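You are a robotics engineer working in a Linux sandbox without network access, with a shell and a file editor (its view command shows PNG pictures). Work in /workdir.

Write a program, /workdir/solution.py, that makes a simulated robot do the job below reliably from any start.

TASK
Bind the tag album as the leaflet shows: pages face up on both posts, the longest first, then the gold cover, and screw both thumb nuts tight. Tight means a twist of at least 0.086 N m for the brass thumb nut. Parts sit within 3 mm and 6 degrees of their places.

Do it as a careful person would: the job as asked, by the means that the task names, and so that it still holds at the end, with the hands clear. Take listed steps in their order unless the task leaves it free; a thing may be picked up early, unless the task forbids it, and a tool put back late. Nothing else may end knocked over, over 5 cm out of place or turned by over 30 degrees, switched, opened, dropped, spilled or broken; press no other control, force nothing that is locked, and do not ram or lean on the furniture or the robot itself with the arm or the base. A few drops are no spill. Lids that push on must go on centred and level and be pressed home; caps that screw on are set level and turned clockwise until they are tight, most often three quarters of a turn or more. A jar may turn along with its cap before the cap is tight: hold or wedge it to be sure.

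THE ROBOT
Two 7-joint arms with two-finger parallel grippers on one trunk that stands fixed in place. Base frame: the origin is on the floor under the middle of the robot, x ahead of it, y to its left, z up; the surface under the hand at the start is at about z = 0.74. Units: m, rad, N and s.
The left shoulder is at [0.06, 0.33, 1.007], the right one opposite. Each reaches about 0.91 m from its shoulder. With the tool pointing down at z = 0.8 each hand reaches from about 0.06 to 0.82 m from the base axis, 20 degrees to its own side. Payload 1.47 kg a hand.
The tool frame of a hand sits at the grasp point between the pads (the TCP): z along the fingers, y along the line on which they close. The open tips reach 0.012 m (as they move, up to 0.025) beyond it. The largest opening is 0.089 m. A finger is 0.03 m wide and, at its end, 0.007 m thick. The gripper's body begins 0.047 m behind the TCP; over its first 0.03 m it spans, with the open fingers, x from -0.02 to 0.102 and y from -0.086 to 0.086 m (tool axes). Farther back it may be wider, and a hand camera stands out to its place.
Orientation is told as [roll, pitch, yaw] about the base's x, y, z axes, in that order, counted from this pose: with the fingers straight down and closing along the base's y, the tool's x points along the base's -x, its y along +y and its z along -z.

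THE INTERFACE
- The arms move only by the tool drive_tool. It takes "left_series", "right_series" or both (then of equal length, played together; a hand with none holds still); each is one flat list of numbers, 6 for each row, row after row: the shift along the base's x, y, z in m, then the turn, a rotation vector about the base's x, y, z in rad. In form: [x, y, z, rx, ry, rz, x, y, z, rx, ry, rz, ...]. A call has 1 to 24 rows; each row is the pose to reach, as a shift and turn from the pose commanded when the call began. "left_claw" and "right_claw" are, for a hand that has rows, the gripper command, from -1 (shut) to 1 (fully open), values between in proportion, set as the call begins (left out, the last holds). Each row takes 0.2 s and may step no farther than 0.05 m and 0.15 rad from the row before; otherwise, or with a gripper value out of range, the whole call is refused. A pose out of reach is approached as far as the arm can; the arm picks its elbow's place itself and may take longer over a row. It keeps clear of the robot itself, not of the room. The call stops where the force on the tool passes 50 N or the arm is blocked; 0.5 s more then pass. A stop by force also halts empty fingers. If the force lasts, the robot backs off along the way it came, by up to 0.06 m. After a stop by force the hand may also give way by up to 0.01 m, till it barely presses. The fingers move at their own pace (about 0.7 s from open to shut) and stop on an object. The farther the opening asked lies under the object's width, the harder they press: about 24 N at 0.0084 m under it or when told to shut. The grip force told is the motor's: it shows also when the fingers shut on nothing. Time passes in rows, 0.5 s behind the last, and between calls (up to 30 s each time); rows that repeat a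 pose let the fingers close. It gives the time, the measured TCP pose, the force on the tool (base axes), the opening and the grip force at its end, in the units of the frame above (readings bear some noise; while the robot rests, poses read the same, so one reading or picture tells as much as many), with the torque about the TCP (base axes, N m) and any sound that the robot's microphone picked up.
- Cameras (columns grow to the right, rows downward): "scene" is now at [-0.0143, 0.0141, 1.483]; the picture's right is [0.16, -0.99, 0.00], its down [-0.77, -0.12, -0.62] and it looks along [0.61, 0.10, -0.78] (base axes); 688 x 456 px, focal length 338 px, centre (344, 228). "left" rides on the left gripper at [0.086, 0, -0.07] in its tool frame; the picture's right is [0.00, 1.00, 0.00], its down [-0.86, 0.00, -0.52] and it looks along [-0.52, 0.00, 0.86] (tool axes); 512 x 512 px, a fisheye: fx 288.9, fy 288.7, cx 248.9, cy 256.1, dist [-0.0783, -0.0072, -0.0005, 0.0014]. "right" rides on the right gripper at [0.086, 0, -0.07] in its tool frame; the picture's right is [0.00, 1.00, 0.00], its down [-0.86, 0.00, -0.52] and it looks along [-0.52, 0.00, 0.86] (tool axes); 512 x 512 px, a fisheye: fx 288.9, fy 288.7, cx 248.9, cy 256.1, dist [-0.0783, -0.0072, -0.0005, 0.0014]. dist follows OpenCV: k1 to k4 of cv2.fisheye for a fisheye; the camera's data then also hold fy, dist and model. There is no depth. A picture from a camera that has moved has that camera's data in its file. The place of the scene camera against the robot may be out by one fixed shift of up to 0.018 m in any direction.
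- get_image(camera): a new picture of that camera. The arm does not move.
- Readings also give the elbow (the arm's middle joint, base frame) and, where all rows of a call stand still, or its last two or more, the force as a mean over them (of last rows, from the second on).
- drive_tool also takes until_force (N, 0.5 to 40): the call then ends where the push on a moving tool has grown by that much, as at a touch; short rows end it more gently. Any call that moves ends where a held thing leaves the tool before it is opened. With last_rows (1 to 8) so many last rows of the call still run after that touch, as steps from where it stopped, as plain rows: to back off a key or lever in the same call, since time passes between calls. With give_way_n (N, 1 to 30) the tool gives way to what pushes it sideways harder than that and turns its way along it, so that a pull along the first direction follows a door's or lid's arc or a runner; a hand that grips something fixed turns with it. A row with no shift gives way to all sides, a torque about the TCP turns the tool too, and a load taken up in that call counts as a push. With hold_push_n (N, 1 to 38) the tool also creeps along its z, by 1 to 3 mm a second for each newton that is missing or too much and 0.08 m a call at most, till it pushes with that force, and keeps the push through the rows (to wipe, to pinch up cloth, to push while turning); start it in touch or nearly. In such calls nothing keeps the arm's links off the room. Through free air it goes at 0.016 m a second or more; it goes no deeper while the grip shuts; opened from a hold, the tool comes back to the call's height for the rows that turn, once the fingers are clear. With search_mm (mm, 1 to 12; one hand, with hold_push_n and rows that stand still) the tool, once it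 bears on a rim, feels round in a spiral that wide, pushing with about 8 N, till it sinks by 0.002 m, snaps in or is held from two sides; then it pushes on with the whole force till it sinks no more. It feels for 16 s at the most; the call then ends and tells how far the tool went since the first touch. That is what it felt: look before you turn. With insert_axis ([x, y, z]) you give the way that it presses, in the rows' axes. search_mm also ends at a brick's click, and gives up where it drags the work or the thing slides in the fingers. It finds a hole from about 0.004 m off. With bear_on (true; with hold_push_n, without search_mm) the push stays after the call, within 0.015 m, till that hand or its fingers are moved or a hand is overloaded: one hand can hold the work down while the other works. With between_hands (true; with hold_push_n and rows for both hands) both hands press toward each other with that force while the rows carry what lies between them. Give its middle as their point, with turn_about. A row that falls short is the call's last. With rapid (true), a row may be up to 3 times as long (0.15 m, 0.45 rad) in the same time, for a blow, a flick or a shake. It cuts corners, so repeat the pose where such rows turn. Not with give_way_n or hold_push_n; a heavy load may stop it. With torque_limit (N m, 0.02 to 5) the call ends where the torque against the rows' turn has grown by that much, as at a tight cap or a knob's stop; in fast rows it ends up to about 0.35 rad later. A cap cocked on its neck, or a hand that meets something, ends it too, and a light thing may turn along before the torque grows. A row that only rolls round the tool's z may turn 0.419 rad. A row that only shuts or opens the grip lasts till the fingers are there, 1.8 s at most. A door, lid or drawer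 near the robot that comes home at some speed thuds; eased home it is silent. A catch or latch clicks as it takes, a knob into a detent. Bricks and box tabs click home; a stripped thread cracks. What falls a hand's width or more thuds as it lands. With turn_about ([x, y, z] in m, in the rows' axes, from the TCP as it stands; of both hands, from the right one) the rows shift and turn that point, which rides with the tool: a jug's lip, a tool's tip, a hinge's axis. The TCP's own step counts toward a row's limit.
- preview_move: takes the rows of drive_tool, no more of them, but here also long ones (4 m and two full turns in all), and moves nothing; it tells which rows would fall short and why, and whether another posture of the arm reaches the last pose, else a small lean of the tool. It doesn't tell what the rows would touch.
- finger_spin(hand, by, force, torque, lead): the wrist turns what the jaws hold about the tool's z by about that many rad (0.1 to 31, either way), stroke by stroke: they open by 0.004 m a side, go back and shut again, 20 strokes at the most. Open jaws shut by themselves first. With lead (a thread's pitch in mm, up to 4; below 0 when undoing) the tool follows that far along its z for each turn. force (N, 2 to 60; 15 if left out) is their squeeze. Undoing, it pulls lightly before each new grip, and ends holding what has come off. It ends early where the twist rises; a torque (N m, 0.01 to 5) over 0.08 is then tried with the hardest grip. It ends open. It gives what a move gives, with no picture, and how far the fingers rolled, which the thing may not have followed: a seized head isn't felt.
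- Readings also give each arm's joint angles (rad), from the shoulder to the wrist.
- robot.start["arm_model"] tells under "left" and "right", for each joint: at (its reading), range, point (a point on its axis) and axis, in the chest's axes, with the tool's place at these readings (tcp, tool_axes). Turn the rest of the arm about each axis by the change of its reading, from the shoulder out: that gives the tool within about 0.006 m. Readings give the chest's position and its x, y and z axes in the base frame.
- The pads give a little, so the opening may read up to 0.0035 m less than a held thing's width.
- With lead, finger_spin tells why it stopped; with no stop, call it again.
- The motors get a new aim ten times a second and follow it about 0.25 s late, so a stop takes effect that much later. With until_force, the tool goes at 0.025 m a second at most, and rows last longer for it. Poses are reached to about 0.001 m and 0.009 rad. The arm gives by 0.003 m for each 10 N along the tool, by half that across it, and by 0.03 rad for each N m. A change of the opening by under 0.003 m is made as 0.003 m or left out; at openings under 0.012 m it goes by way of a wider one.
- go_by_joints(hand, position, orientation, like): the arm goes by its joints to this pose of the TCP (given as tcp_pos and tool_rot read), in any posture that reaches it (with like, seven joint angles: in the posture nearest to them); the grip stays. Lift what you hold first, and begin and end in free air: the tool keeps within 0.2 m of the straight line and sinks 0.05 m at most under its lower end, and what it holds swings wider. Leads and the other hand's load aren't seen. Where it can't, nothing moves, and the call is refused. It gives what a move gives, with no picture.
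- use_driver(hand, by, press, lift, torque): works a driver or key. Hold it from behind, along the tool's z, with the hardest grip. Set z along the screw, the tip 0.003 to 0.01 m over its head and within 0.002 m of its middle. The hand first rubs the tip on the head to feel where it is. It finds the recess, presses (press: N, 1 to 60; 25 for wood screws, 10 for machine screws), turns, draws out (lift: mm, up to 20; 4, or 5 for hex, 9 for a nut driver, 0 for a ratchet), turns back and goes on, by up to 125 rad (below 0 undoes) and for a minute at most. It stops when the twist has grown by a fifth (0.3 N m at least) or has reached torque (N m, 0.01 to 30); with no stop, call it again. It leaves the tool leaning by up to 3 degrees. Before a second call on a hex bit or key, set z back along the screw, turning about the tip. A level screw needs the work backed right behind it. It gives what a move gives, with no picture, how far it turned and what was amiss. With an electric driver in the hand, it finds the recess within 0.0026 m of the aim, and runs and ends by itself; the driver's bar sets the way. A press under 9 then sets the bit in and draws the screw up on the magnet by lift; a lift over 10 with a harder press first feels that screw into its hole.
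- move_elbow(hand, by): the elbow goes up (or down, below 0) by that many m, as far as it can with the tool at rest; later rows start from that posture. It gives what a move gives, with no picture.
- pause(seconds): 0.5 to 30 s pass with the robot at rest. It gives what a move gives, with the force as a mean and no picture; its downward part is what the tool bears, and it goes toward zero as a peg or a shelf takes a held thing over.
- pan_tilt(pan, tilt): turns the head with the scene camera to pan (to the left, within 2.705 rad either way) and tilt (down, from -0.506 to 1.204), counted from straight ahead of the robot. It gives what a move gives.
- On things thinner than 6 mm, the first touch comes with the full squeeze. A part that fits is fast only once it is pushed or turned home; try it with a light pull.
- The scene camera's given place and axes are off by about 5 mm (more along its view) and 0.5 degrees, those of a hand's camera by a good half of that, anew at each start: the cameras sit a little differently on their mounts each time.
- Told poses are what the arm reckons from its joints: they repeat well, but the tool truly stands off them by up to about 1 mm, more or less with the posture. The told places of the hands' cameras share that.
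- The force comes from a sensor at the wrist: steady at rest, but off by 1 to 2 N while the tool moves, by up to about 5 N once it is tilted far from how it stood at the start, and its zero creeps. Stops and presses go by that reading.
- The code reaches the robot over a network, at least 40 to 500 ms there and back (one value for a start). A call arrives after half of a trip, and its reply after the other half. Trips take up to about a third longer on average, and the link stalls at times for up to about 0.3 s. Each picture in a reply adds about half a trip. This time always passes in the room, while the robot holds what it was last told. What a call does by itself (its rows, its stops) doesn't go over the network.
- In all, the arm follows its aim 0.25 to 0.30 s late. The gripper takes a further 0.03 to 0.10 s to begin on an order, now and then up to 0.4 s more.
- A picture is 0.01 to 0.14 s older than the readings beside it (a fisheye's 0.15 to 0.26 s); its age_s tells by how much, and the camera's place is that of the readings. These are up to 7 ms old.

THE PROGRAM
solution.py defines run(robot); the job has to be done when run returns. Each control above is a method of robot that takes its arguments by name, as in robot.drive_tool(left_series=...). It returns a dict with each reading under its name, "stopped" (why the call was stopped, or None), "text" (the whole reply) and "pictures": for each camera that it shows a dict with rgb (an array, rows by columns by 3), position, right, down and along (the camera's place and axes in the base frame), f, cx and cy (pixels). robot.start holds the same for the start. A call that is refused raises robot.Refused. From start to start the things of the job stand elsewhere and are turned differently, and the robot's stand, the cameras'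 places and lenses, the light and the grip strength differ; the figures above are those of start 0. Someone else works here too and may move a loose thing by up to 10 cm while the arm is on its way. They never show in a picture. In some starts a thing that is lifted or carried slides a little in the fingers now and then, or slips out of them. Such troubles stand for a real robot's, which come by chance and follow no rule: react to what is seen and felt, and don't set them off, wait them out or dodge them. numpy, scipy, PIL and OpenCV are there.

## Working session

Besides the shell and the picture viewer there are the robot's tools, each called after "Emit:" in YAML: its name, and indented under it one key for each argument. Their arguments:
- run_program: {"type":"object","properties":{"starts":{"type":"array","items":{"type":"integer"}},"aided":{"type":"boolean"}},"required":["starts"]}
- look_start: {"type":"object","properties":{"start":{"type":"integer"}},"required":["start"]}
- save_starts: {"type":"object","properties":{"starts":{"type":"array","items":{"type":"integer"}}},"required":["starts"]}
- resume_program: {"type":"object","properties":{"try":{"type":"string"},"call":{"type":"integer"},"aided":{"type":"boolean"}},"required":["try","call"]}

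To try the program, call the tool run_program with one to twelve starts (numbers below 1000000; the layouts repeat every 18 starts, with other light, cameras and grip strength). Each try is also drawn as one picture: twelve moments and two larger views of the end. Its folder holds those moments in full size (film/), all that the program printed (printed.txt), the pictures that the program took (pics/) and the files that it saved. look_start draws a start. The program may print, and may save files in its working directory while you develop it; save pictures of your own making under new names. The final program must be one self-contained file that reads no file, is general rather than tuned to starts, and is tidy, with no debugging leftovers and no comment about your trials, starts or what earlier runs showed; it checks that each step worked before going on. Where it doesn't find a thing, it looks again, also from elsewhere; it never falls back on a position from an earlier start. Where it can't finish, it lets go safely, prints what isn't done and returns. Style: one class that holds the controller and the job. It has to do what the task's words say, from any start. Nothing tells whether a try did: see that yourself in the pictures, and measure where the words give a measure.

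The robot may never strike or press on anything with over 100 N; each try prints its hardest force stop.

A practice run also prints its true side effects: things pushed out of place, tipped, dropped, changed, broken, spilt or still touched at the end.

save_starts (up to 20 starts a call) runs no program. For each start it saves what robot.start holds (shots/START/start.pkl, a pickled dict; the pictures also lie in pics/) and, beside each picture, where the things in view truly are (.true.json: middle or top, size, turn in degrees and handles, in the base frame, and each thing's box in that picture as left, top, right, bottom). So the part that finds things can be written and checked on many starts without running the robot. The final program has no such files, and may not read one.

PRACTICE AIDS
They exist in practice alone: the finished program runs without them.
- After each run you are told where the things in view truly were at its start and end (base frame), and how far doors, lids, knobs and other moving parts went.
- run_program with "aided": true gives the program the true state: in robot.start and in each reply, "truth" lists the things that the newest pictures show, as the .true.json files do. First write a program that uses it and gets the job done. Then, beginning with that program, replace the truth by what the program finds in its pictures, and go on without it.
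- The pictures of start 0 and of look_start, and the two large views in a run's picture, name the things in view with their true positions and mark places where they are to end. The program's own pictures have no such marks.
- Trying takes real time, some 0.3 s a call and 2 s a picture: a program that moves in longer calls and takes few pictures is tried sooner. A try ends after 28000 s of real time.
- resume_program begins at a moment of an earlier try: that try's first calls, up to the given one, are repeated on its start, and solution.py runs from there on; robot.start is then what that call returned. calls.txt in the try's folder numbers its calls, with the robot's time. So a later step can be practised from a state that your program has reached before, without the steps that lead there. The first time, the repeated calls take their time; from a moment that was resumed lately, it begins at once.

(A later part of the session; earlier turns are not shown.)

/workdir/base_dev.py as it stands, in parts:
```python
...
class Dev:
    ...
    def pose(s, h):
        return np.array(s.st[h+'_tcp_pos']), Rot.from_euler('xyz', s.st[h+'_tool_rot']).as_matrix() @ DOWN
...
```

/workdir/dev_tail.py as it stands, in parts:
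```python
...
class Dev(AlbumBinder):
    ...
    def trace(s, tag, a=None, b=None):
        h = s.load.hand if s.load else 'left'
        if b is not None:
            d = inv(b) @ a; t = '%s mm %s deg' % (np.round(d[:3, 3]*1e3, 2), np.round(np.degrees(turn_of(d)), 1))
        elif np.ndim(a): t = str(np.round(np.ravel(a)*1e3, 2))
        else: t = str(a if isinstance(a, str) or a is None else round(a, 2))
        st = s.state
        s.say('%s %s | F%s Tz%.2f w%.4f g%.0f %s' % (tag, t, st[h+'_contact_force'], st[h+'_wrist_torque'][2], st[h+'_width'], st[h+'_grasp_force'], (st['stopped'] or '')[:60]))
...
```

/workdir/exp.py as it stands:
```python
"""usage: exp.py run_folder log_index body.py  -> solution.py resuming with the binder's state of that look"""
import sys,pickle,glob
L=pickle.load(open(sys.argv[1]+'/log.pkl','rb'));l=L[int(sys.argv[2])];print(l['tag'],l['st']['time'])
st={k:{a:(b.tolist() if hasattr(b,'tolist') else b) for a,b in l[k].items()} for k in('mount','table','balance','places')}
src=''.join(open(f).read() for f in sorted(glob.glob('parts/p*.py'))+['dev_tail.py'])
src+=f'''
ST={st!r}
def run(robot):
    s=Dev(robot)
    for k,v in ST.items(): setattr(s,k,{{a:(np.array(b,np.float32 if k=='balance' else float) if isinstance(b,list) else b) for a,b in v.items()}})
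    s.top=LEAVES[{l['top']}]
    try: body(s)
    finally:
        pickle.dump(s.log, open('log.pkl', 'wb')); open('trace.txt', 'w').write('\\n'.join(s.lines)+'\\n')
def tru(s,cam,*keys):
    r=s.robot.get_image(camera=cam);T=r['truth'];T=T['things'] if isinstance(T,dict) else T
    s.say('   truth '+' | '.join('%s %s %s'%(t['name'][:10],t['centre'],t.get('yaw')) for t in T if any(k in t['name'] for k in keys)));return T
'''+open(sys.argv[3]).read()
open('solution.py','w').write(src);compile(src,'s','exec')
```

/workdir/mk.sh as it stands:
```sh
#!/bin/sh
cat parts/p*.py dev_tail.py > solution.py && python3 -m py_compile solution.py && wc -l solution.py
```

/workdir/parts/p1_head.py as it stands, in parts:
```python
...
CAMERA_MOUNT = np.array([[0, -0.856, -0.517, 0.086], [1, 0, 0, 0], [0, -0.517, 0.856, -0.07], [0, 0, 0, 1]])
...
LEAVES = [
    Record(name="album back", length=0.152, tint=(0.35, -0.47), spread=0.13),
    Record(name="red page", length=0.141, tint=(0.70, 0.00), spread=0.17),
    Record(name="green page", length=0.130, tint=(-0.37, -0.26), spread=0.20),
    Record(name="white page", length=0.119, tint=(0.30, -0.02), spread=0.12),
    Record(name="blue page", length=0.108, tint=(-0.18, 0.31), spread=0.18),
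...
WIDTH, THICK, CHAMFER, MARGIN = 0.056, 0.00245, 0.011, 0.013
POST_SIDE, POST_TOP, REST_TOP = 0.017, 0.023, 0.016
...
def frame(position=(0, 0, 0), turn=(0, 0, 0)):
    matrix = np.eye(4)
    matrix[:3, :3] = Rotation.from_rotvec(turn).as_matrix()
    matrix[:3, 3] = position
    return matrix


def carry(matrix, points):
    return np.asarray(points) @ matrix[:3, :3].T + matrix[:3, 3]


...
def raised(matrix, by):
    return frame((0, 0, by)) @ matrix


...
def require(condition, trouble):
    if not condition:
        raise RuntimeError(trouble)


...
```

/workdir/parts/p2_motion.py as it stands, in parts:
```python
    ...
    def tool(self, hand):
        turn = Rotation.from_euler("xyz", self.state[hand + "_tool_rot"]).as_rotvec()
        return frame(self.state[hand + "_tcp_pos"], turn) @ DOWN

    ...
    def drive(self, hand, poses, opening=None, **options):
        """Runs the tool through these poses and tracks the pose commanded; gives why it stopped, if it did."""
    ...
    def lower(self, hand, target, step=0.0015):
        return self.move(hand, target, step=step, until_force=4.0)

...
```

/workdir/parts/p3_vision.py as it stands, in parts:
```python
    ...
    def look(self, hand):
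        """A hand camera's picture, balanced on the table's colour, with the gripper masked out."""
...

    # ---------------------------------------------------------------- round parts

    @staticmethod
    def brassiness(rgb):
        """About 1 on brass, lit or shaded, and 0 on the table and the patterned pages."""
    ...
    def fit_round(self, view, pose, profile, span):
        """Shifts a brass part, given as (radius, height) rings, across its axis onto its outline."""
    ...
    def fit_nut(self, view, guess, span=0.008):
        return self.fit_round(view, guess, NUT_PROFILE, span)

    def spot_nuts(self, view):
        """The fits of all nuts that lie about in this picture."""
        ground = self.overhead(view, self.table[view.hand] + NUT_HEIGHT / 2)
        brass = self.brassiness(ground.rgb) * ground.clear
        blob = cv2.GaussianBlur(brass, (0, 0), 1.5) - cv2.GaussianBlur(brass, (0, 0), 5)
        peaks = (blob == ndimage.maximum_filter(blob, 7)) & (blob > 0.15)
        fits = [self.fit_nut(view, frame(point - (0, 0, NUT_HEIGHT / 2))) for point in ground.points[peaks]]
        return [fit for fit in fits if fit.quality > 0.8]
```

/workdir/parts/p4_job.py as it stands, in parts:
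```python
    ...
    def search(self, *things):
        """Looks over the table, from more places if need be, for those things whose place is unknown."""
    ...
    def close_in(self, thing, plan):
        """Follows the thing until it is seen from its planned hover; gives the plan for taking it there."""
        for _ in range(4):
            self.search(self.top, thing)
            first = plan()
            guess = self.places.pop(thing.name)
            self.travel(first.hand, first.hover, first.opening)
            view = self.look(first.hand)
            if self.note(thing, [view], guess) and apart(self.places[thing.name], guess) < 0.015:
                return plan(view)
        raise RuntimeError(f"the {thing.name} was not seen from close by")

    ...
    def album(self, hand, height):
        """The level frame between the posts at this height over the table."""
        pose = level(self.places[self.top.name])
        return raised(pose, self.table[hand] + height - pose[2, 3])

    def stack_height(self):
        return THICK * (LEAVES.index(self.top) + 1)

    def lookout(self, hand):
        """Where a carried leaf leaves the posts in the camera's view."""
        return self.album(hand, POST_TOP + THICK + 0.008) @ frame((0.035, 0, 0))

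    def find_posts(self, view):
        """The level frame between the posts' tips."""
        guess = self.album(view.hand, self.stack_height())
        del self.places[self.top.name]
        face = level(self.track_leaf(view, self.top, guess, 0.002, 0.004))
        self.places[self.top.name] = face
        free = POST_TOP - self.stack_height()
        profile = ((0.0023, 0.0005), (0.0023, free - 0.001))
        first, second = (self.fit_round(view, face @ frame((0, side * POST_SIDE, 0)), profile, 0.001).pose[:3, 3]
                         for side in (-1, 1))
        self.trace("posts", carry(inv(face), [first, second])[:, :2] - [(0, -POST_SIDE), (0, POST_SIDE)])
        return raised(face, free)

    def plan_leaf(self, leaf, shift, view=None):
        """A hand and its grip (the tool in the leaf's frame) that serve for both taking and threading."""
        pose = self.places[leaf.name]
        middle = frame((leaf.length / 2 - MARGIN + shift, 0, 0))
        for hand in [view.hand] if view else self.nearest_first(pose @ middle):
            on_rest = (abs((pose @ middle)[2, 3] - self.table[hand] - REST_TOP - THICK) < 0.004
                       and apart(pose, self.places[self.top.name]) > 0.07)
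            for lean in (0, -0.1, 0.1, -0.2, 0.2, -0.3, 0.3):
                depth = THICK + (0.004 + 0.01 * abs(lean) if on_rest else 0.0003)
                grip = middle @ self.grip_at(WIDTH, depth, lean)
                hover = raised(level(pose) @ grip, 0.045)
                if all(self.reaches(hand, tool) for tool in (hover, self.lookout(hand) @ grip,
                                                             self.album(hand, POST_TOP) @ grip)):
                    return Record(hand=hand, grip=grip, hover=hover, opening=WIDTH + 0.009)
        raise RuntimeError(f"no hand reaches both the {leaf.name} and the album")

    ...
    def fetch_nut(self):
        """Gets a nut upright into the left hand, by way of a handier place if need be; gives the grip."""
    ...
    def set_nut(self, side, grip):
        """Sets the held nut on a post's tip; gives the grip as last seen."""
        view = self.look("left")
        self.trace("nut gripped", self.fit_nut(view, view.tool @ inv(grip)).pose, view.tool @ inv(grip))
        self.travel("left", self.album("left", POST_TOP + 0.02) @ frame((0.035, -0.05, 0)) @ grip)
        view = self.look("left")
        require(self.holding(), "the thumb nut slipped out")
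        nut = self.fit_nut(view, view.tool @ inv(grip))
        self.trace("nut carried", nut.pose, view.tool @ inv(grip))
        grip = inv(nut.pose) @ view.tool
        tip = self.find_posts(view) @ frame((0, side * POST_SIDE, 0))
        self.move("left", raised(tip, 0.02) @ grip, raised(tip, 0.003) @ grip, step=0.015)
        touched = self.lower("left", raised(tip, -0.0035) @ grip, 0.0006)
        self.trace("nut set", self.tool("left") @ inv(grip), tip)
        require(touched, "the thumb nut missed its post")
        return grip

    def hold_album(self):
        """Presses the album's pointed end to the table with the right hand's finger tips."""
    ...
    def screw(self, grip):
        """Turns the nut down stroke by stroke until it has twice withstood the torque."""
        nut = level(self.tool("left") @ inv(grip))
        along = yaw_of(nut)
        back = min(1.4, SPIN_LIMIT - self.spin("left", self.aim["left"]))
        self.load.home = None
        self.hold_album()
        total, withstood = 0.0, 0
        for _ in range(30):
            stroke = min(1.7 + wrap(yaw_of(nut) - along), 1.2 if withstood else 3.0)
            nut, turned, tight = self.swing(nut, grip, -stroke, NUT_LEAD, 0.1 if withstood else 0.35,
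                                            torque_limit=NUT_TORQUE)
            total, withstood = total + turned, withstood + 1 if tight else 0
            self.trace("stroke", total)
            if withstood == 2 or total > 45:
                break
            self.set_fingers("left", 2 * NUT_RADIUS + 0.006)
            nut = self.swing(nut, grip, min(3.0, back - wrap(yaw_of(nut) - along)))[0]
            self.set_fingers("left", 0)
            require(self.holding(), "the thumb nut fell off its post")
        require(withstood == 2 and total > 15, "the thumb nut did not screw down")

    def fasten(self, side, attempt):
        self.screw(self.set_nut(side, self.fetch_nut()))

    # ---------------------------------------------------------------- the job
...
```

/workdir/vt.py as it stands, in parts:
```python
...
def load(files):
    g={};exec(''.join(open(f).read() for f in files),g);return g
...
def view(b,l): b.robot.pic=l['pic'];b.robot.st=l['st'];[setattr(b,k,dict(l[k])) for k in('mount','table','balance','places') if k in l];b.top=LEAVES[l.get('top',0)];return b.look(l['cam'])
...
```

```bash
cd /workdir
python3 - <<'EOF'
import re
def sub(f,a,b):
    s=open(f).read();assert s.count(a)==1,(a,s.count(a));open(f,'w').write(s.replace(a,b))
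f='parts/p3_vision.py'
sub(f,"if fit.quality > 0.8]","if fit.quality > 0.85 and fit.score > 0.5]")
sub(f,"\n\n\n    # ---------------------------------------------------------------- round","\n\n    # ---------------------------------------------------------------- round")
f='parts/p4_job.py'
sub(f,'''    def lookout(self, hand):
        """Where a carried leaf leaves the posts in the camera's view."""
        return self.album(hand, POST_TOP + THICK + 0.008) @ frame((0.035, 0, 0))
''','''    def lookout(self, hand, grip):
        """The tool's pose with the camera over the posts and the carried leaf short of them."""
        short = max(0.03, -(grip @ CAMERA_MOUNT)[0, 3])
        return self.album(hand, POST_TOP + THICK + 0.008) @ frame((short, 0, 0)) @ grip
''')
sub(f,'''        free = POST_TOP - self.stack_height()
        profile = ((0.0023, 0.0005), (0.0023, free - 0.001))
        first, second = (self.fit_round(view, face @ frame((0, side * POST_SIDE, 0)), profile, 0.001).pose[:3, 3]
                         for side in (-1, 1))
        self.trace("posts", carry(inv(face), [first, second])[:, :2] - [(0, -POST_SIDE), (0, POST_SIDE)])
        return raised(face, free)
''','''        free = POST_TOP - self.stack_height()
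        if self.top in (LEAVES[0], LEAVES[-1]):
            return raised(face, free)
        # A page has play on the posts, but brass stands out against it.
        profile = ((0.0026, 0.002), (0.0026, free - 0.002), (0.0017, free))
        first, second = (self.fit_round(view, face @ frame((0, side * POST_SIDE, 0)), profile, 0.0012).pose[:3, 3]
                         for side in (-1, 1))
        self.trace("posts", carry(inv(face), [first, second])[:, :2] - [(0, -POST_SIDE), (0, POST_SIDE)])
        x, y, _ = second - first
        return raised(frame((first + second) / 2, (0, 0, np.arctan2(-x, y))), free)
''')
s=open(f).read().replace("self.lookout(hand) @ grip","self.lookout(hand, grip)");open(f,'w').write(s)
sub(f,'''        view = self.look("left")
        self.trace("nut gripped", self.fit_nut(view, view.tool @ inv(grip)).pose, view.tool @ inv(grip))
''','')
sub(f,'''        self.trace("nut carried", nut.pose, view.tool @ inv(grip))
''','''        self.trace("nut carried q%.2f s%.2f" % (nut.quality, nut.score), nut.pose, view.tool @ inv(grip))
''')
sub(f,'''        touched = self.lower("left", raised(tip, -0.0035) @ grip, 0.0006)
        self.trace("nut set", self.tool("left") @ inv(grip), tip)
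        require(touched, "the thumb nut missed its post")
        return grip
''','''        self.lower("left", raised(tip, -0.005) @ grip, 0.0006)
        self.trace("nut set", self.tool("left") @ inv(grip), tip)
        return grip

    def is_caught(self):
        """Whether a post keeps the held nut from following a light push to and fro."""
        rest, pushes = self.aim["left"], []
        for shift in (-0.0015, 0.0015, 0):
            self.drive("left", [rest @ frame((shift, 0, 0))] * 4)
            pushes.append(rest[:3, 0] @ self.state["left_contact_force"])
        self.trace("pushes", np.array(pushes) / 1000)
        return pushes[0] - pushes[1] > 1.5
''')
sub(f,'''        self.load.home = None
        self.hold_album()
''','')
sub(f,'''        self.screw(self.set_nut(side, self.fetch_nut()))
''','''        grip = self.set_nut(side, self.fetch_nut())
        self.hold_album()
        require(self.is_caught() or self.is_caught(), "the thumb nut missed its post")
        self.load.home = None
        self.screw(grip)
''')
sub(f,"        for _ in range(4):\n            view, pose = self.held_leaf","        for _ in range(5):\n            view, pose = self.held_leaf")
EOF
grep -h -o "stopped in row.*" runs/00*/trace.txt runs/00*/printed.txt | sed 's/[0-9]\+/N/g' | cut -c1-150 | sort | uniq -c | sort -rn | head; ./mk.sh
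cat > summ.py <<'EOF'
import sys,glob,re
for r in sorted(glob.glob(f'runs/{sys.argv[1]}_*'),key=lambda r:int(r.split('start')[1])):
    try:L=open(r+'/trace.txt').read().splitlines()
    except: print(r,'no trace');continue
    out=[];n=0
    for i,l in enumerate(L):
        b=l[7:].split(' | ')[0]
        if b.startswith('take'): out.append('| '+b.split()[1]+':'+b.split()[3][0]+('' if b.endswith('0.00') else b[-5:]))
        elif b.startswith('lowered'): out.append('%.0f'%float(re.findall(r'-?\d+\.\d*',b)[2]))
        elif b.startswith('slid'):
            v=[abs(float(x)) for x in re.findall(r'-?\d+\.\d*(?:e[-+]\d+)?',b)]
            if max(v[:3])>1.5 or max(v[3:])>2: out.append('<'+re.sub(' +',' ',b)+'>')
        elif b.startswith('nut carried'):
            v=[float(x) for x in re.findall(r'-?\d+\.\d*',b)];out.append('c(q%.2f s%.2f %.1f %.1f)'%tuple(v[:4]))
        elif b.startswith('nut set'): out.append('set%.1f'%float(re.findall(r'-?\d+\.\d*',b)[2]))
        elif b.startswith('pushes'): v=[float(x) for x in re.findall(r'-?\d+\.\d*',b)];out.append('p%.1f'%(v[0]-v[1]))
        elif b.startswith('stroke') and ('stopped' in l or i+1==len(L) or 'stroke' not in L[i+1]): out.append(b[7:]+re.search(r'Tz\S+',l)[0]+re.search(r' g\d+',l)[0][1:]+('!' if 'stopped' in l else ''))
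        elif 'SETBACK' in b: out.append('\n    **'+l[:7].strip()+' '+b[:110]+'**')
        elif 'note' in b and b.endswith('False'): out.append('[%s lost]'%' '.join(b.split()[0:3:2]))
    print(r[5:],'t=%s'%L[-1][:7].strip(),' '.join(out))
EOF
python3 summ.py 009 | cut -c1-300 | head -5
```

```text
     16 stopped in row N (left hand): the force on the tool changed by as much as was asked; the commanded pose now lies on the row's line, as far along as th
     14 stopped in row N (right hand): the force on the tool changed by as much as was asked; the commanded pose now lies on the row's line, as far along as t
      4 stopped in row N (left hand): the torque grew by the amount 
      3 stopped in row N (left hand): the force on the tool changed
      1 stopped in row N (left hand): the torque grew by the amount asked; the commanded pose is now the measured one
      1 stopped in row N (left hand): the force on the tool changed 
855 solution.py
009_start0 t=611.0 | red:r -13 | green:l -12 | white:l -3 | blue:r -7 | pink:l 2 -3 | gold:r -2 | thumb:l c(q-1.50 s0.33 0.0 -0.0) set-0.9 33.96Tz-0.09g24! 34.36Tz-0.07g24! | thumb:l c(q-1.33 s0.33 0.0 0.0) set-1.0 34.3Tz-0.10g24! 34.43Tz-0.06g24!
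009_start1 t=505.0 | red:r -14 | green:l -12 | white:l 2 -9 | blue:r <slid [-1.11 -0.13 1.74] mm [-0. 0.2 0.1] deg> -5 | pink:l -4 | gold:r -1 | thumb:l c(q-0.67 s-0.17 0.0 0.0) set-1.9 
    **332.3 #46 SETBACK the thumb nut missed its post** | thumb:r | thumb:l c(q-0.83 s-0.33 0.0 -0.0) 
    **398.0 #53 SETBACK the gold cover is not where it was expected** | thumb:l c(q-0.83 s-0.17 0.0 -0.0) set8.0 8.86Tz0.01g28 11.24Tz0.04g28 13.62Tz0.05g28
009_start6 t=809.1 | red:r -13 | green:r 0.20 -9 | white:l 0.20 -6 | blue:r -6 | pink:l 0.20 -2 | gold:r -2 | thumb:r | thumb:l c(q-0.67 s0.17 0.0 0.0) set-1.9 
```

Emit:
run_program:
  starts: [100,101,102,103,104,105,106,107,109,110,111,112]

```text
start 100: the program ran to its end; ended at 979 s after 467 calls; force stops 0; side effects: none; picture: runs/011_start100/film.png
truly, at the start (base frame, m): album back middle [0.624, 0.041, 0.751], turned -78.0 degrees; red album page middle [0.483, -0.153, 0.757], turned -102.0 degrees; green album page middle [0.734, 0.214, 0.757], turned -85.0 degrees; white album page middle [0.563, 0.2, 0.757], turned -85.0 degrees; blue album page middle [0.651, -0.189, 0.757], turned -102.0 degrees; pink album page middle [0.648, 0.207, 0.757], turned -85.0 degrees; gold album cover middle [0.567, -0.171, 0.757], turned -102.0 degrees; brass thumb nut middle [0.526, 0.067, 0.747], turned 87.0 degrees; brass thumb nut middle [0.671, -0.078, 0.747], turned -46.0 degrees; white joy topper middle [0.555, -0.34, 0.765], turned -90.0 degrees; page rest middle [0.567, -0.171, 0.748], turned -102.0 degrees; silver jewel middle [0.63, -0.38, 0.765], turned -90.0 degrees; rainbow trimmings board middle [0.64, -0.34, 0.751], turned -90.0 degrees; thick rainbow tag middle [0.705, -0.307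, 0.763], turned -90.0 degrees; berry sprig middle [0.685, -0.38, 0.765], turned -90.0 degrees; fir sprig middle [0.74, -0.379, 0.765], turned -90.0 degrees
truly, at the end (base frame, m): album back middle [0.625, 0.042, 0.751], turned -80.0 degrees; red album page middle [0.625, 0.047, 0.744], turned -79.0 degrees; green album page middle [0.623, 0.053, 0.746], turned -79.0 degrees; white album page middle [0.623, 0.058, 0.749], turned -78.0 degrees; blue album page middle [0.622, 0.064, 0.751], turned -79.0 degrees; pink album page middle [0.62, 0.069, 0.753], turned -79.0 degrees; gold album cover middle [0.619, 0.074, 0.756], turned -79.0 degrees; brass thumb nut middle [0.527, 0.067, 0.747], turned 86.0 degrees; brass thumb nut middle [0.631, 0.108, 0.764], turned 148.0 degrees; white joy topper middle [0.555, -0.34, 0.765], turned -90.0 degrees; silver jewel middle [0.63, -0.38, 0.765], turned -90.0 degrees; rainbow trimmings board middle [0.64, -0.34, 0.751], turned -90.0 degrees; berry sprig middle [0.685, -0.38, 0.765], turned -90.0 degrees; page rest middle [0.648, 0.207, 0.748], turned -85.0 degrees; page rest middle [0.567, -0.171, 0.748], turned -102.0 degrees; thick rainbow tag middle [0.705, -0.307, 0.763], turned -90.0 degrees
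Setback: the thumb nut did not screw down.
Setback: the thumb nut missed its post.
Setback: the thumb nut missed its post.
Setback: the thumb nut missed its post.
Setback: the thumb nut missed its post.
Setback: the thumb nut missed its post.
Stopped: too many setbacks. Not done: screwing on the first thumb nut, screwing on the second thumb nut.

start 101: the program ran to its end; ended at 822 s after 443 calls; force stops 0; side effects: none; picture: runs/011_start101/film.png
truly, at the start (base frame, m): album back middle [0.602, 0.001, 0.751], turned -71.0 degrees; red album page middle [0.518, -0.178, 0.757], turned -92.0 degrees; green album page middle [0.732, 0.147, 0.757], turned -100.0 degrees; white album page middle [0.563, 0.178, 0.757], turned -100.0 degrees; blue album page middle [0.69, -0.183, 0.757], turned -92.0 degrees; pink album page middle [0.648, 0.162, 0.757], turned -100.0 degrees; gold album cover middle [0.604, -0.181, 0.757], turned -92.0 degrees; brass thumb nut middle [0.474, 0.054, 0.747], turned -32.0 degrees; brass thumb nut middle [0.831, 0.218, 0.747], turned -27.0 degrees; page rest middle [0.604, -0.181, 0.748], turned -92.0 degrees; white joy topper middle [0.555, -0.34, 0.765], turned -90.0 degrees; rainbow trimmings board middle [0.64, -0.34, 0.751], turned -90.0 degrees; silver jewel middle [0.63, -0.38, 0.765], turned -90.0 degrees; thick rainbow tag middle [0.705, -0.307, 0.763], turned -90.0 degrees; berry sprig middle [0.685, -0.379, 0.765], turned -90.0 degrees; fir sprig middle [0.74, -0.378, 0.765], turned -90.0 degrees
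truly, at the end (base frame, m): album back middle [0.605, 0.002, 0.751], turned -71.0 degrees; red album page middle [0.604, 0.007, 0.744], turned -71.0 degrees; green album page middle [0.602, 0.012, 0.746], turned -71.0 degrees; white album page middle [0.6, 0.017, 0.749], turned -71.0 degrees; blue album page middle [0.598, 0.022, 0.751], turned -71.0 degrees; pink album page middle [0.596, 0.027, 0.753], turned -71.0 degrees; gold album cover middle [0.594, 0.032, 0.756], turned -71.0 degrees; brass thumb nut middle [0.601, 0.067, 0.764], turned 175.0 degrees; brass thumb nut middle [0.512, 0.06, 0.747], turned -51.0 degrees; white joy topper middle [0.555, -0.34, 0.765], turned -90.0 degrees; silver jewel middle [0.63, -0.38, 0.765], turned -90.0 degrees; rainbow trimmings board middle [0.64, -0.34, 0.751], turned -90.0 degrees; berry sprig middle [0.685, -0.379, 0.765], turned -90.0 degrees; thick rainbow tag middle [0.705, -0.307, 0.763], turned -90.0 degrees; page rest middle [0.604, -0.181, 0.748], turned -92.0 degrees; fir sprig middle [0.74, -0.378, 0.765], turned -90.0 degrees
Setback: the grasp missed.
Setback: the thumb nut missed its post.
Setback: the thumb nut did not screw down.
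Setback: the thumb nut missed its post.
Setback: the thumb nut missed its post.
Setback: the thumb nut missed its post.
Stopped: too many setbacks. Not done: screwing on the first thumb nut, screwing on the second thumb nut.

start 102: the program ran to its end; ended at 384 s after 195 calls; force stops 0; side effects: none; picture: runs/011_start102/film.png
truly, at the start (base frame, m): album back middle [0.539, 0.061, 0.751], turned -90.0 degrees; red album page middle [0.416, -0.087, 0.757], turned -111.0 degrees; green album page middle [0.683, 0.226, 0.757], turned -91.0 degrees; white album page middle [0.511, 0.23, 0.757], turned -91.0 degrees; blue album page middle [0.576, -0.149, 0.757], turned -111.0 degrees; pink album page middle [0.597, 0.228, 0.757], turned -91.0 degrees; gold album cover middle [0.496, -0.118, 0.757], turned -111.0 degrees; brass thumb nut middle [0.611, -0.006, 0.747], turned 180.0 degrees; brass thumb nut middle [0.401, 0.128, 0.747], turned -55.0 degrees; page rest middle [0.496, -0.118, 0.748], turned -111.0 degrees; white joy topper middle [0.505, -0.29, 0.765], turned -90.0 degrees; page rest middle [0.597, 0.228, 0.748], turned -91.0 degrees; rainbow trimmings board middle [0.59, -0.29, 0.751], turned -90.0 degrees; thick rainbow tag middle [0.655, -0.257, 0.763], turned -90.0 degrees; silver jewel middle [0.58, -0.33, 0.765], turned -90.0 degrees; berry sprig middle [0.635, -0.329, 0.765], turned -90.0 degrees
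truly, at the end (base frame, m): album back middle [0.539, 0.061, 0.751], turned -90.0 degrees; red album page middle [0.416, -0.087, 0.757], turned -111.0 degrees; green album page middle [0.683, 0.226, 0.757], turned -91.0 degrees; white album page middle [0.511, 0.23, 0.757], turned -91.0 degrees; blue album page middle [0.576, -0.149, 0.757], turned -111.0 degrees; pink album page middle [0.597, 0.228, 0.757], turned -91.0 degrees; gold album cover middle [0.496, -0.118, 0.757], turned -111.0 degrees; brass thumb nut middle [0.611, -0.006, 0.747], turned 180.0 degrees; brass thumb nut middle [0.401, 0.128, 0.747], turned -55.0 degrees; white joy topper middle [0.505, -0.29, 0.765], turned -90.0 degrees; silver jewel middle [0.58, -0.33, 0.765], turned -90.0 degrees; rainbow trimmings board middle [0.59, -0.29, 0.751], turned -90.0 degrees; berry sprig middle [0.635, -0.329, 0.765], turned -90.0 degrees; page rest middle [0.597, 0.228, 0.748], turned -91.0 degrees; burgundy trimmings board middle [0.59, -0.66, 0.751], turned -90.0 degrees; sample card middle [0.685, -0.475, 0.745], turned -90.0 degrees
Setback: the views of the red page do not agree.
Setback: the views of the red page do not agree.
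Setback: the views of the red page do not agree.
Setback: the views of the red page do not agree.
Setback: the views of the red page do not agree.
Setback: the views of the red page do not agree.
Stopped: too many setbacks. Not done: measuring the right camera, binding the red page, binding the green page, binding the white page, binding the blue page, binding the pink page, binding the gold cover, screwing on the first thumb nut, screwing on the second thumb nut.

start 103: the program ran to its end; ended at 922 s after 564 calls; force stops 0; side effects: none; picture: runs/011_start103/film.png
truly, at the start (base frame, m): album back middle [0.523, -0.066, 0.751], turned -81.0 degrees; red album page middle [0.502, -0.234, 0.757], turned -85.0 degrees; green album page middle [0.623, 0.138, 0.757], turned -76.0 degrees; white album page middle [0.456, 0.095, 0.757], turned -76.0 degrees; blue album page middle [0.673, -0.218, 0.757], turned -85.0 degrees; pink album page middle [0.539, 0.116, 0.757], turned -76.0 degrees; gold album cover middle [0.588, -0.226, 0.757], turned -85.0 degrees; brass thumb nut middle [0.601, -0.124, 0.747], turned 23.0 degrees; brass thumb nut middle [0.653, -0.103, 0.747], turned 150.0 degrees; white joy topper middle [0.505, -0.39, 0.765], turned -90.0 degrees; silver jewel middle [0.58, -0.43, 0.765], turned -90.0 degrees; rainbow trimmings board middle [0.59, -0.39, 0.751], turned -90.0 degrees; page rest middle [0.588, -0.226, 0.748], turned -85.0 degrees; thick rainbow tag middle [0.655, -0.357, 0.763], turned -90.0 degrees; berry sprig middle [0.635, -0.429, 0.765], turned -90.0 degrees; fir sprig middle [0.69, -0.428, 0.765], turned -90.0 degrees
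truly, at the end (base frame, m): album back middle [0.521, -0.066, 0.751], turned -81.0 degrees; red album page middle [0.524, -0.059, 0.744], turned -78.0 degrees; green album page middle [0.519, -0.055, 0.746], turned -81.0 degrees; white album page middle [0.518, -0.05, 0.749], turned -81.0 degrees; blue album page middle [0.518, -0.044, 0.751], turned -80.0 degrees; pink album page middle [0.517, -0.039, 0.753], turned -80.0 degrees; gold album cover middle [0.516, -0.034, 0.756], turned -80.0 degrees; brass thumb nut middle [0.528, -0.001, 0.764], turned -117.0 degrees; brass thumb nut middle [0.495, -0.006, 0.764], turned -22.0 degrees; white joy topper middle [0.505, -0.39, 0.765], turned -90.0 degrees; silver jewel middle [0.58, -0.43, 0.765], turned -90.0 degrees; rainbow trimmings board middle [0.59, -0.39, 0.751], turned -90.0 degrees; berry sprig middle [0.635, -0.429, 0.765], turned -90.0 degrees; thick rainbow tag middle [0.655, -0.357, 0.763], turned -90.0 degrees; fir sprig middle [0.69, -0.428, 0.765], turned -90.0 degrees; page rest middle [0.588, -0.226, 0.748], turned -85.0 degrees
Setback: the thumb nut did not screw down.
Setback: not found: thumb nut.
Setback: not found: thumb nut.
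Setback: not found: thumb nut.
Setback: not found: thumb nut.
Setback: not found: thumb nut.
Stopped: too many setbacks. Not done: screwing on the second thumb nut.

start 104: the program ran to its end; ended at 805 s after 446 calls; force stops 0; side effects: none; picture: runs/011_start104/film.png
truly, at the start (base frame, m): album back middle [0.581, -0.043, 0.751], turned -88.0 degrees; red album page middle [0.477, -0.232, 0.757], turned -85.0 degrees; green album page middle [0.669, 0.158, 0.757], turned -91.0 degrees; white album page middle [0.497, 0.16, 0.757], turned -91.0 degrees; blue album page middle [0.648, -0.215, 0.757], turned -85.0 degrees; pink album page middle [0.583, 0.159, 0.757], turned -91.0 degrees; gold album cover middle [0.563, -0.224, 0.757], turned -85.0 degrees; brass thumb nut middle [0.67, -0.015, 0.747], turned 151.0 degrees; brass thumb nut middle [0.484, -0.047, 0.747], turned -152.0 degrees; page rest middle [0.583, 0.159, 0.748], turned -91.0 degrees; page rest middle [0.563, -0.224, 0.748], turned -85.0 degrees; white joy topper middle [0.505, -0.39, 0.765], turned -90.0 degrees; rainbow trimmings board middle [0.59, -0.39, 0.751], turned -90.0 degrees; silver jewel middle [0.58, -0.43, 0.765], turned -90.0 degrees; thick rainbow tag middle [0.655, -0.357, 0.763], turned -90.0 degrees; berry sprig middle [0.635, -0.429, 0.765], turned -90.0 degrees
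truly, at the end (base frame, m): album back middle [0.584, -0.042, 0.751], turned -89.0 degrees; red album page middle [0.585, -0.037, 0.744], turned -88.0 degrees; green album page middle [0.585, -0.031, 0.746], turned -88.0 degrees; white album page middle [0.584, -0.026, 0.749], turned -89.0 degrees; blue album page middle [0.584, -0.021, 0.751], turned -89.0 degrees; pink album page middle [0.584, -0.015, 0.753], turned -88.0 degrees; gold album cover middle [0.584, -0.01, 0.756], turned -87.0 degrees; brass thumb nut middle [0.673, -0.014, 0.747], turned 151.0 degrees; brass thumb nut middle [0.6, 0.021, 0.764], turned 42.0 degrees; white joy topper middle [0.505, -0.39, 0.765], turned -90.0 degrees; silver jewel middle [0.58, -0.43, 0.765], turned -90.0 degrees; rainbow trimmings board middle [0.59, -0.39, 0.751], turned -90.0 degrees; berry sprig middle [0.635, -0.429, 0.765], turned -90.0 degrees; thick rainbow tag middle [0.655, -0.357, 0.763], turned -90.0 degrees; page rest middle [0.563, -0.223, 0.748], turned -85.0 degrees; fir sprig middle [0.69, -0.428, 0.765], turned -90.0 degrees
Setback: the thumb nut did not screw down.
Setback: the thumb nut missed its post.
Setback: the thumb nut missed its post.
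Setback: the thumb nut missed its post.
Setback: the thumb nut missed its post.
Setback: the thumb nut missed its post.
Stopped: too many setbacks. Not done: screwing on the first thumb nut, screwing on the second thumb nut.

start 105: the program ran to its end; ended at 791 s after 446 calls; force stops 0; side effects: none; picture: runs/011_start105/film.png
truly, at the start (base frame, m): album back middle [0.535, -0.054, 0.751], turned -105.0 degrees; red album page middle [0.454, -0.267, 0.757], turned -87.0 degrees; green album page middle [0.636, 0.105, 0.757], turned -92.0 degrees; white album page middle [0.465, 0.111, 0.757], turned -92.0 degrees; blue album page middle [0.626, -0.257, 0.757], turned -87.0 degrees; pink album page middle [0.551, 0.108, 0.757], turned -92.0 degrees; gold album cover middle [0.54, -0.262, 0.757], turned -87.0 degrees; brass thumb nut middle [0.636, 0.007, 0.747], turned -127.0 degrees; brass thumb nut middle [0.62, -0.062, 0.747], turned -88.0 degrees; page rest middle [0.551, 0.108, 0.748], turned -92.0 degrees; page rest middle [0.54, -0.262, 0.748], turned -87.0 degrees; white joy topper middle [0.505, -0.44, 0.765], turned -90.0 degrees; rainbow trimmings board middle [0.59, -0.44, 0.751], turned -90.0 degrees; thick rainbow tag middle [0.655, -0.407, 0.763], turned -90.0 degrees; silver jewel middle [0.58, -0.48, 0.765], turned -90.0 degrees
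truly, at the end (base frame, m): album back middle [0.536, -0.056, 0.751], turned -106.0 degrees; red album page middle [0.538, -0.05, 0.744], turned -105.0 degrees; green album page middle [0.539, -0.045, 0.746], turned -105.0 degrees; white album page middle [0.54, -0.04, 0.749], turned -105.0 degrees; blue album page middle [0.541, -0.034, 0.751], turned -106.0 degrees; pink album page middle [0.543, -0.029, 0.753], turned -106.0 degrees; gold album cover middle [0.544, -0.023, 0.756], turned -106.0 degrees; brass thumb nut middle [0.57, 0.0, 0.764], turned 29.0 degrees; brass thumb nut middle [0.62, -0.064, 0.747], turned -85.0 degrees; white joy topper middle [0.505, -0.44, 0.765], turned -90.0 degrees; silver jewel middle [0.58, -0.48, 0.765], turned -90.0 degrees; rainbow trimmings board middle [0.59, -0.44, 0.751], turned -90.0 degrees; berry sprig middle [0.635, -0.479, 0.765], turned -90.0 degrees; page rest middle [0.54, -0.262, 0.748], turned -87.0 degrees; thick rainbow tag middle [0.655, -0.407, 0.763], turned -90.0 degrees; fir sprig middle [0.69, -0.478, 0.765], turned -90.0 degrees
Setback: the thumb nut did not screw down.
Setback: the thumb nut missed its post.
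Setback: the thumb nut missed its post.
Setback: the thumb nut missed its post.
Setback: the thumb nut missed its post.
Setback: the thumb nut missed its post.
Stopped: too many setbacks. Not done: screwing on the first thumb nut, screwing on the second thumb nut.

start 106: the program ran to its end; ended at 765 s after 433 calls; force stops 0; side effects: none; picture: runs/011_start106/film.png
truly, at the start (base frame, m): album back middle [0.562, -0.054, 0.751], turned -91.0 degrees; red album page middle [0.467, -0.208, 0.757], turned -91.0 degrees; green album page middle [0.68, 0.151, 0.757], turned -82.0 degrees; white album page middle [0.51, 0.126, 0.757], turned -82.0 degrees; blue album page middle [0.639, -0.211, 0.757], turned -91.0 degrees; pink album page middle [0.595, 0.138, 0.757], turned -82.0 degrees; gold album cover middle [0.553, -0.21, 0.757], turned -91.0 degrees; brass thumb nut middle [0.684, -0.08, 0.747], turned -26.0 degrees; brass thumb nut middle [0.46, -0.093, 0.747], turned 145.0 degrees; page rest middle [0.553, -0.21, 0.748], turned -91.0 degrees; white joy topper middle [0.505, -0.39, 0.765], turned -90.0 degrees; rainbow trimmings board middle [0.59, -0.39, 0.751], turned -90.0 degrees; silver jewel middle [0.58, -0.43, 0.765], turned -90.0 degrees; thick rainbow tag middle [0.655, -0.357, 0.763], turned -90.0 degrees; berry sprig middle [0.635, -0.429, 0.765], turned -90.0 degrees; fir sprig middle [0.69, -0.428, 0.765], turned -90.0 degrees
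truly, at the end (base frame, m): album back middle [0.565, -0.056, 0.751], turned -92.0 degrees; red album page middle [0.568, -0.051, 0.744], turned -90.0 degrees; green album page middle [0.568, -0.046, 0.746], turned -90.0 degrees; white album page middle [0.568, -0.04, 0.749], turned -89.0 degrees; blue album page middle [0.568, -0.035, 0.751], turned -89.0 degrees; pink album page middle [0.568, -0.029, 0.753], turned -89.0 degrees; gold album cover middle [0.568, -0.023, 0.756], turned -89.0 degrees; brass thumb nut middle [0.584, 0.006, 0.764], turned 164.0 degrees; brass thumb nut middle [0.46, -0.093, 0.747], turned 147.0 degrees; white joy topper middle [0.505, -0.39, 0.765], turned -90.0 degrees; silver jewel middle [0.58, -0.43, 0.765], turned -90.0 degrees; rainbow trimmings board middle [0.59, -0.39, 0.751], turned -90.0 degrees; berry sprig middle [0.635, -0.429, 0.765], turned -90.0 degrees; thick rainbow tag middle [0.655, -0.357, 0.763], turned -90.0 degrees; fir sprig middle [0.69, -0.428, 0.765], turned -90.0 degrees; page rest middle [0.553, -0.21, 0.748], turned -91.0 degrees
Setback: the grasp missed.
Setback: the thumb nut did not screw down.
Setback: the thumb nut missed its post.
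Setback: the thumb nut missed its post.
Setback: the thumb nut missed its post.
Setback: the thumb nut missed its post.
Stopped: too many setbacks. Not done: screwing on the first thumb nut, screwing on the second thumb nut.

start 107: the program ran to its end; ended at 800 s after 454 calls; force stops 0; side effects: none; picture: runs/011_start107/film.png
truly, at the start (base frame, m): album back middle [0.649, -0.083, 0.751], turned -87.0 degrees; red album page middle [0.6, -0.26, 0.757], turned -99.0 degrees; green album page middle [0.676, 0.089, 0.757], turned -101.0 degrees; white album page middle [0.507, 0.121, 0.757], turned -101.0 degrees; blue album page middle [0.77, -0.286, 0.757], turned -99.0 degrees; pink album page middle [0.591, 0.105, 0.757], turned -101.0 degrees; gold album cover middle [0.685, -0.273, 0.757], turned -99.0 degrees; brass thumb nut middle [0.527, -0.091, 0.747], turned 100.0 degrees; brass thumb nut middle [0.673, -0.351, 0.747], turned 7.0 degrees; page rest middle [0.591, 0.105, 0.748], turned -101.0 degrees; white joy topper middle [0.605, -0.44, 0.765], turned -90.0 degrees; page rest middle [0.685, -0.273, 0.748], turned -99.0 degrees
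truly, at the end (base frame, m): album back middle [0.651, -0.084, 0.751], turned -88.0 degrees; red album page middle [0.651, -0.079, 0.744], turned -88.0 degrees; green album page middle [0.651, -0.073, 0.746], turned -88.0 degrees; white album page middle [0.651, -0.067, 0.749], turned -88.0 degrees; blue album page middle [0.65, -0.061, 0.751], turned -88.0 degrees; pink album page middle [0.65, -0.056, 0.753], turned -88.0 degrees; gold album cover middle [0.65, -0.051, 0.756], turned -88.0 degrees; brass thumb nut middle [0.666, -0.02, 0.764], turned -124.0 degrees; brass thumb nut middle [0.576, -0.022, 0.747], turned 13.0 degrees; white joy topper middle [0.605, -0.44, 0.765], turned -90.0 degrees; silver jewel middle [0.68, -0.48, 0.765], turned -90.0 degrees; rainbow trimmings board middle [0.69, -0.44, 0.751], turned -90.0 degrees; berry sprig middle [0.735, -0.479, 0.765], turned -90.0 degrees; page rest middle [0.685, -0.273, 0.748], turned -99.0 degrees; page rest middle [0.591, 0.105, 0.748], turned -101.0 degrees; thick rainbow tag middle [0.755, -0.407, 0.763], turned -90.0 degrees
Setback: the thumb nut did not screw down.
Setback: the thumb nut missed its post.
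Setback: the thumb nut missed its post.
Setback: the thumb nut missed its post.
Setback: the thumb nut missed its post.
Setback: the thumb nut missed its post.
Stopped: too many setbacks. Not done: screwing on the first thumb nut, screwing on the second thumb nut.

start 109: the program ran to its end; ended at 798 s after 454 calls; force stops 0; side effects: none; picture: runs/011_start109/film.png
truly, at the start (base frame, m): album back middle [0.57, 0.098, 0.751], turned -95.0 degrees; red album page middle [0.507, -0.12, 0.757], turned -90.0 degrees; green album page middle [0.66, 0.279, 0.757], turned -90.0 degrees; white album page middle [0.488, 0.28, 0.757], turned -90.0 degrees; blue album page middle [0.679, -0.118, 0.757], turned -90.0 degrees; pink album page middle [0.574, 0.279, 0.757], turned -90.0 degrees; gold album cover middle [0.593, -0.119, 0.757], turned -90.0 degrees; brass thumb nut middle [0.479, 0.038, 0.747], turned -18.0 degrees; brass thumb nut middle [0.616, -0.195, 0.747], turned 153.0 degrees; white joy topper middle [0.505, -0.29, 0.765], turned -90.0 degrees; page rest middle [0.593, -0.119, 0.748], turned -90.0 degrees; rainbow trimmings board middle [0.59, -0.29, 0.751], turned -90.0 degrees; page rest middle [0.574, 0.279, 0.748], turned -90.0 degrees; silver jewel middle [0.58, -0.33, 0.765], turned -90.0 degrees; thick rainbow tag middle [0.655, -0.257, 0.763], turned -90.0 degrees; berry sprig middle [0.635, -0.33, 0.765], turned -90.0 degrees
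truly, at the end (base frame, m): album back middle [0.572, 0.098, 0.751], turned -96.0 degrees; red album page middle [0.572, 0.104, 0.744], turned -96.0 degrees; green album page middle [0.573, 0.109, 0.746], turned -95.0 degrees; white album page middle [0.573, 0.114, 0.749], turned -96.0 degrees; blue album page middle [0.574, 0.12, 0.751], turned -96.0 degrees; pink album page middle [0.574, 0.126, 0.753], turned -96.0 degrees; gold album cover middle [0.575, 0.131, 0.756], turned -96.0 degrees; brass thumb nut middle [0.481, 0.038, 0.747], turned -18.0 degrees; brass thumb nut middle [0.596, 0.159, 0.764], turned -66.0 degrees; white joy topper middle [0.505, -0.29, 0.765], turned -90.0 degrees; silver jewel middle [0.58, -0.33, 0.765], turned -90.0 degrees; page rest middle [0.574, 0.279, 0.748], turned -90.0 degrees; rainbow trimmings board middle [0.59, -0.29, 0.751], turned -90.0 degrees; berry sprig middle [0.635, -0.33, 0.765], turned -90.0 degrees; burgundy trimmings board middle [0.59, -0.66, 0.751], turned -90.0 degrees; sample card middle [0.685, -0.475, 0.745], turned -90.0 degrees
Setback: the thumb nut did not screw down.
Setback: the thumb nut missed its post.
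Setback: the thumb nut missed its post.
Setback: the thumb nut missed its post.
Setback: the thumb nut missed its post.
Setback: the thumb nut missed its post.
Stopped: too many setbacks. Not done: screwing on the first thumb nut, screwing on the second thumb nut.

start 110: the program ran to its end; ended at 891 s after 429 calls; force stops 0; side effects: none; picture: runs/011_start110/film.png
truly, at the start (base frame, m): album back middle [0.593, 0.024, 0.751], turned -114.0 degrees; red album page middle [0.481, -0.175, 0.757], turned -91.0 degrees; green album page middle [0.622, 0.199, 0.757], turned -87.0 degrees; white album page middle [0.45, 0.189, 0.757], turned -87.0 degrees; blue album page middle [0.653, -0.179, 0.757], turned -91.0 degrees; pink album page middle [0.536, 0.194, 0.757], turned -87.0 degrees; gold album cover middle [0.567, -0.177, 0.757], turned -91.0 degrees; brass thumb nut middle [0.375, 0.003, 0.747], turned 29.0 degrees; brass thumb nut middle [0.706, -0.008, 0.747], turned -177.0 degrees; page rest middle [0.536, 0.194, 0.748], turned -87.0 degrees; page rest middle [0.567, -0.177, 0.748], turned -91.0 degrees; white joy topper middle [0.505, -0.34, 0.765], turned -90.0 degrees; rainbow trimmings board middle [0.59, -0.34, 0.751], turned -90.0 degrees; silver jewel middle [0.58, -0.38, 0.765], turned -90.0 degrees; thick rainbow tag middle [0.655, -0.307, 0.763], turned -90.0 degrees; berry sprig middle [0.635, -0.379, 0.765], turned -90.0 degrees
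truly, at the end (base frame, m): album back middle [0.595, 0.023, 0.751], turned -116.0 degrees; red album page middle [0.598, 0.028, 0.744], turned -116.0 degrees; green album page middle [0.6, 0.033, 0.746], turned -116.0 degrees; white album page middle [0.603, 0.038, 0.749], turned -116.0 degrees; blue album page middle [0.605, 0.043, 0.751], turned -116.0 degrees; pink album page middle [0.608, 0.048, 0.753], turned -116.0 degrees; gold album cover middle [0.61, 0.053, 0.756], turned -116.0 degrees; brass thumb nut middle [0.445, -0.067, 0.747], turned 30.0 degrees; brass thumb nut middle [0.638, 0.073, 0.764], turned -111.0 degrees; white joy topper middle [0.505, -0.34, 0.765], turned -90.0 degrees; silver jewel middle [0.58, -0.38, 0.765], turned -90.0 degrees; rainbow trimmings board middle [0.59, -0.34, 0.751], turned -90.0 degrees; berry sprig middle [0.635, -0.379, 0.765], turned -90.0 degrees; page rest middle [0.536, 0.194, 0.748], turned -87.0 degrees; thick rainbow tag middle [0.655, -0.307, 0.763], turned -90.0 degrees; fir sprig middle [0.69, -0.378, 0.765], turned -90.0 degrees
Setback: the thumb nut did not screw down.
Setback: the thumb nut missed its post.
Setback: the thumb nut missed its post.
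Setback: the grasp missed.
Setback: the thumb nut missed its post.
Setback: the thumb nut missed its post.
Stopped: too many setbacks. Not done: screwing on the first thumb nut, screwing on the second thumb nut.

start 111: the program ran to its end; ended at 777 s after 430 calls; force stops 0; side effects: none; picture: runs/011_start111/film.png
truly, at the start (base frame, m): album back middle [0.585, 0.019, 0.751], turned -102.0 degrees; red album page middle [0.55, -0.173, 0.757], turned -95.0 degrees; green album page middle [0.651, 0.189, 0.757], turned -82.0 degrees; white album page middle [0.481, 0.166, 0.757], turned -82.0 degrees; blue album page middle [0.721, -0.187, 0.757], turned -95.0 degrees; pink album page middle [0.566, 0.177, 0.757], turned -82.0 degrees; gold album cover middle [0.636, -0.18, 0.757], turned -95.0 degrees; brass thumb nut middle [0.667, 0.06, 0.747], turned 154.0 degrees; brass thumb nut middle [0.513, 0.029, 0.747], turned -119.0 degrees; page rest middle [0.566, 0.177, 0.748], turned -82.0 degrees; white joy topper middle [0.555, -0.34, 0.765], turned -90.0 degrees; page rest middle [0.636, -0.18, 0.748], turned -95.0 degrees; rainbow trimmings board middle [0.64, -0.34, 0.751], turned -90.0 degrees; silver jewel middle [0.63, -0.38, 0.765], turned -90.0 degrees; thick rainbow tag middle [0.705, -0.307, 0.763], turned -90.0 degrees; album leaflet middle [0.91, -0.014, 0.873], turned -93.0 degrees
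truly, at the end (base frame, m): album back middle [0.589, 0.017, 0.751], turned -104.0 degrees; red album page middle [0.59, 0.023, 0.744], turned -104.0 degrees; green album page middle [0.592, 0.028, 0.746], turned -105.0 degrees; white album page middle [0.593, 0.034, 0.749], turned -104.0 degrees; blue album page middle [0.594, 0.039, 0.751], turned -104.0 degrees; pink album page middle [0.595, 0.044, 0.753], turned -104.0 degrees; gold album cover middle [0.597, 0.049, 0.756], turned -104.0 degrees; brass thumb nut middle [0.667, 0.06, 0.747], turned 156.0 degrees; brass thumb nut middle [0.621, 0.074, 0.764], turned 32.0 degrees; white joy topper middle [0.555, -0.34, 0.765], turned -90.0 degrees; silver jewel middle [0.63, -0.38, 0.765], turned -90.0 degrees; rainbow trimmings board middle [0.64, -0.34, 0.751], turned -90.0 degrees; page rest middle [0.566, 0.177, 0.748], turned -82.0 degrees; berry sprig middle [0.685, -0.379, 0.765], turned -90.0 degrees; thick rainbow tag middle [0.705, -0.307, 0.763], turned -90.0 degrees; fir sprig middle [0.74, -0.378, 0.765], turned -90.0 degrees
Setback: the thumb nut did not screw down.
Setback: the thumb nut missed its post.
Setback: the thumb nut missed its post.
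Setback: the thumb nut missed its post.
Setback: the thumb nut missed its post.
Setback: the thumb nut missed its post.
Stopped: too many setbacks. Not done: screwing on the first thumb nut, screwing on the second thumb nut.

start 112: the program ran to its end; ended at 1012 s after 548 calls; force stops 1, the hardest at 50 N; side effects: none; picture: runs/011_start112/film.png
truly, at the start (base frame, m): album back middle [0.634, 0.028, 0.751], turned -112.0 degrees; red album page middle [0.536, -0.18, 0.757], turned -96.0 degrees; green album page middle [0.682, 0.216, 0.757], turned -74.0 degrees; white album page middle [0.517, 0.168, 0.757], turned -74.0 degrees; blue album page middle [0.707, -0.196, 0.757], turned -96.0 degrees; pink album page middle [0.6, 0.192, 0.757], turned -74.0 degrees; gold album cover middle [0.621, -0.188, 0.757], turned -96.0 degrees; brass thumb nut middle [0.482, 0.021, 0.747], turned -97.0 degrees; brass thumb nut middle [0.424, -0.003, 0.747], turned -126.0 degrees; page rest middle [0.6, 0.192, 0.748], turned -74.0 degrees; white joy topper middle [0.555, -0.34, 0.765], turned -90.0 degrees; page rest middle [0.621, -0.188, 0.748], turned -96.0 degrees; silver jewel middle [0.63, -0.38, 0.765], turned -90.0 degrees; rainbow trimmings board middle [0.64, -0.34, 0.751], turned -90.0 degrees; thick rainbow tag middle [0.705, -0.307, 0.763], turned -90.0 degrees
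truly, at the end (base frame, m): album back middle [0.658, 0.029, 0.751], turned -97.0 degrees; red album page middle [0.659, 0.035, 0.744], turned -96.0 degrees; green album page middle [0.66, 0.041, 0.746], turned -96.0 degrees; white album page middle [0.661, 0.046, 0.749], turned -95.0 degrees; blue album page middle [0.661, 0.052, 0.751], turned -96.0 degrees; pink album page middle [0.661, 0.056, 0.753], turned -96.0 degrees; gold album cover middle [0.663, 0.062, 0.756], turned -97.0 degrees; brass thumb nut middle [0.682, 0.09, 0.764], turned 72.0 degrees; brass thumb nut middle [0.649, 0.094, 0.764], turned -4.0 degrees; white joy topper middle [0.555, -0.34, 0.765], turned -90.0 degrees; silver jewel middle [0.63, -0.38, 0.765], turned -90.0 degrees; rainbow trimmings board middle [0.64, -0.34, 0.751], turned -90.0 degrees; page rest middle [0.6, 0.192, 0.748], turned -74.0 degrees; berry sprig middle [0.685, -0.379, 0.765], turned -90.0 degrees; thick rainbow tag middle [0.705, -0.307, 0.763], turned -90.0 degrees; fir sprig middle [0.74, -0.378, 0.765], turned -90.0 degrees
Setback: the grasp missed.
Setback: the thumb nut did not screw down.
Setback: not found: thumb nut.
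Setback: not found: thumb nut.
Setback: not found: thumb nut.
Setback: not found: thumb nut.
Setback: not found: thumb nut.
Stopped: too many setbacks. Not done: screwing on the second thumb nut.
```

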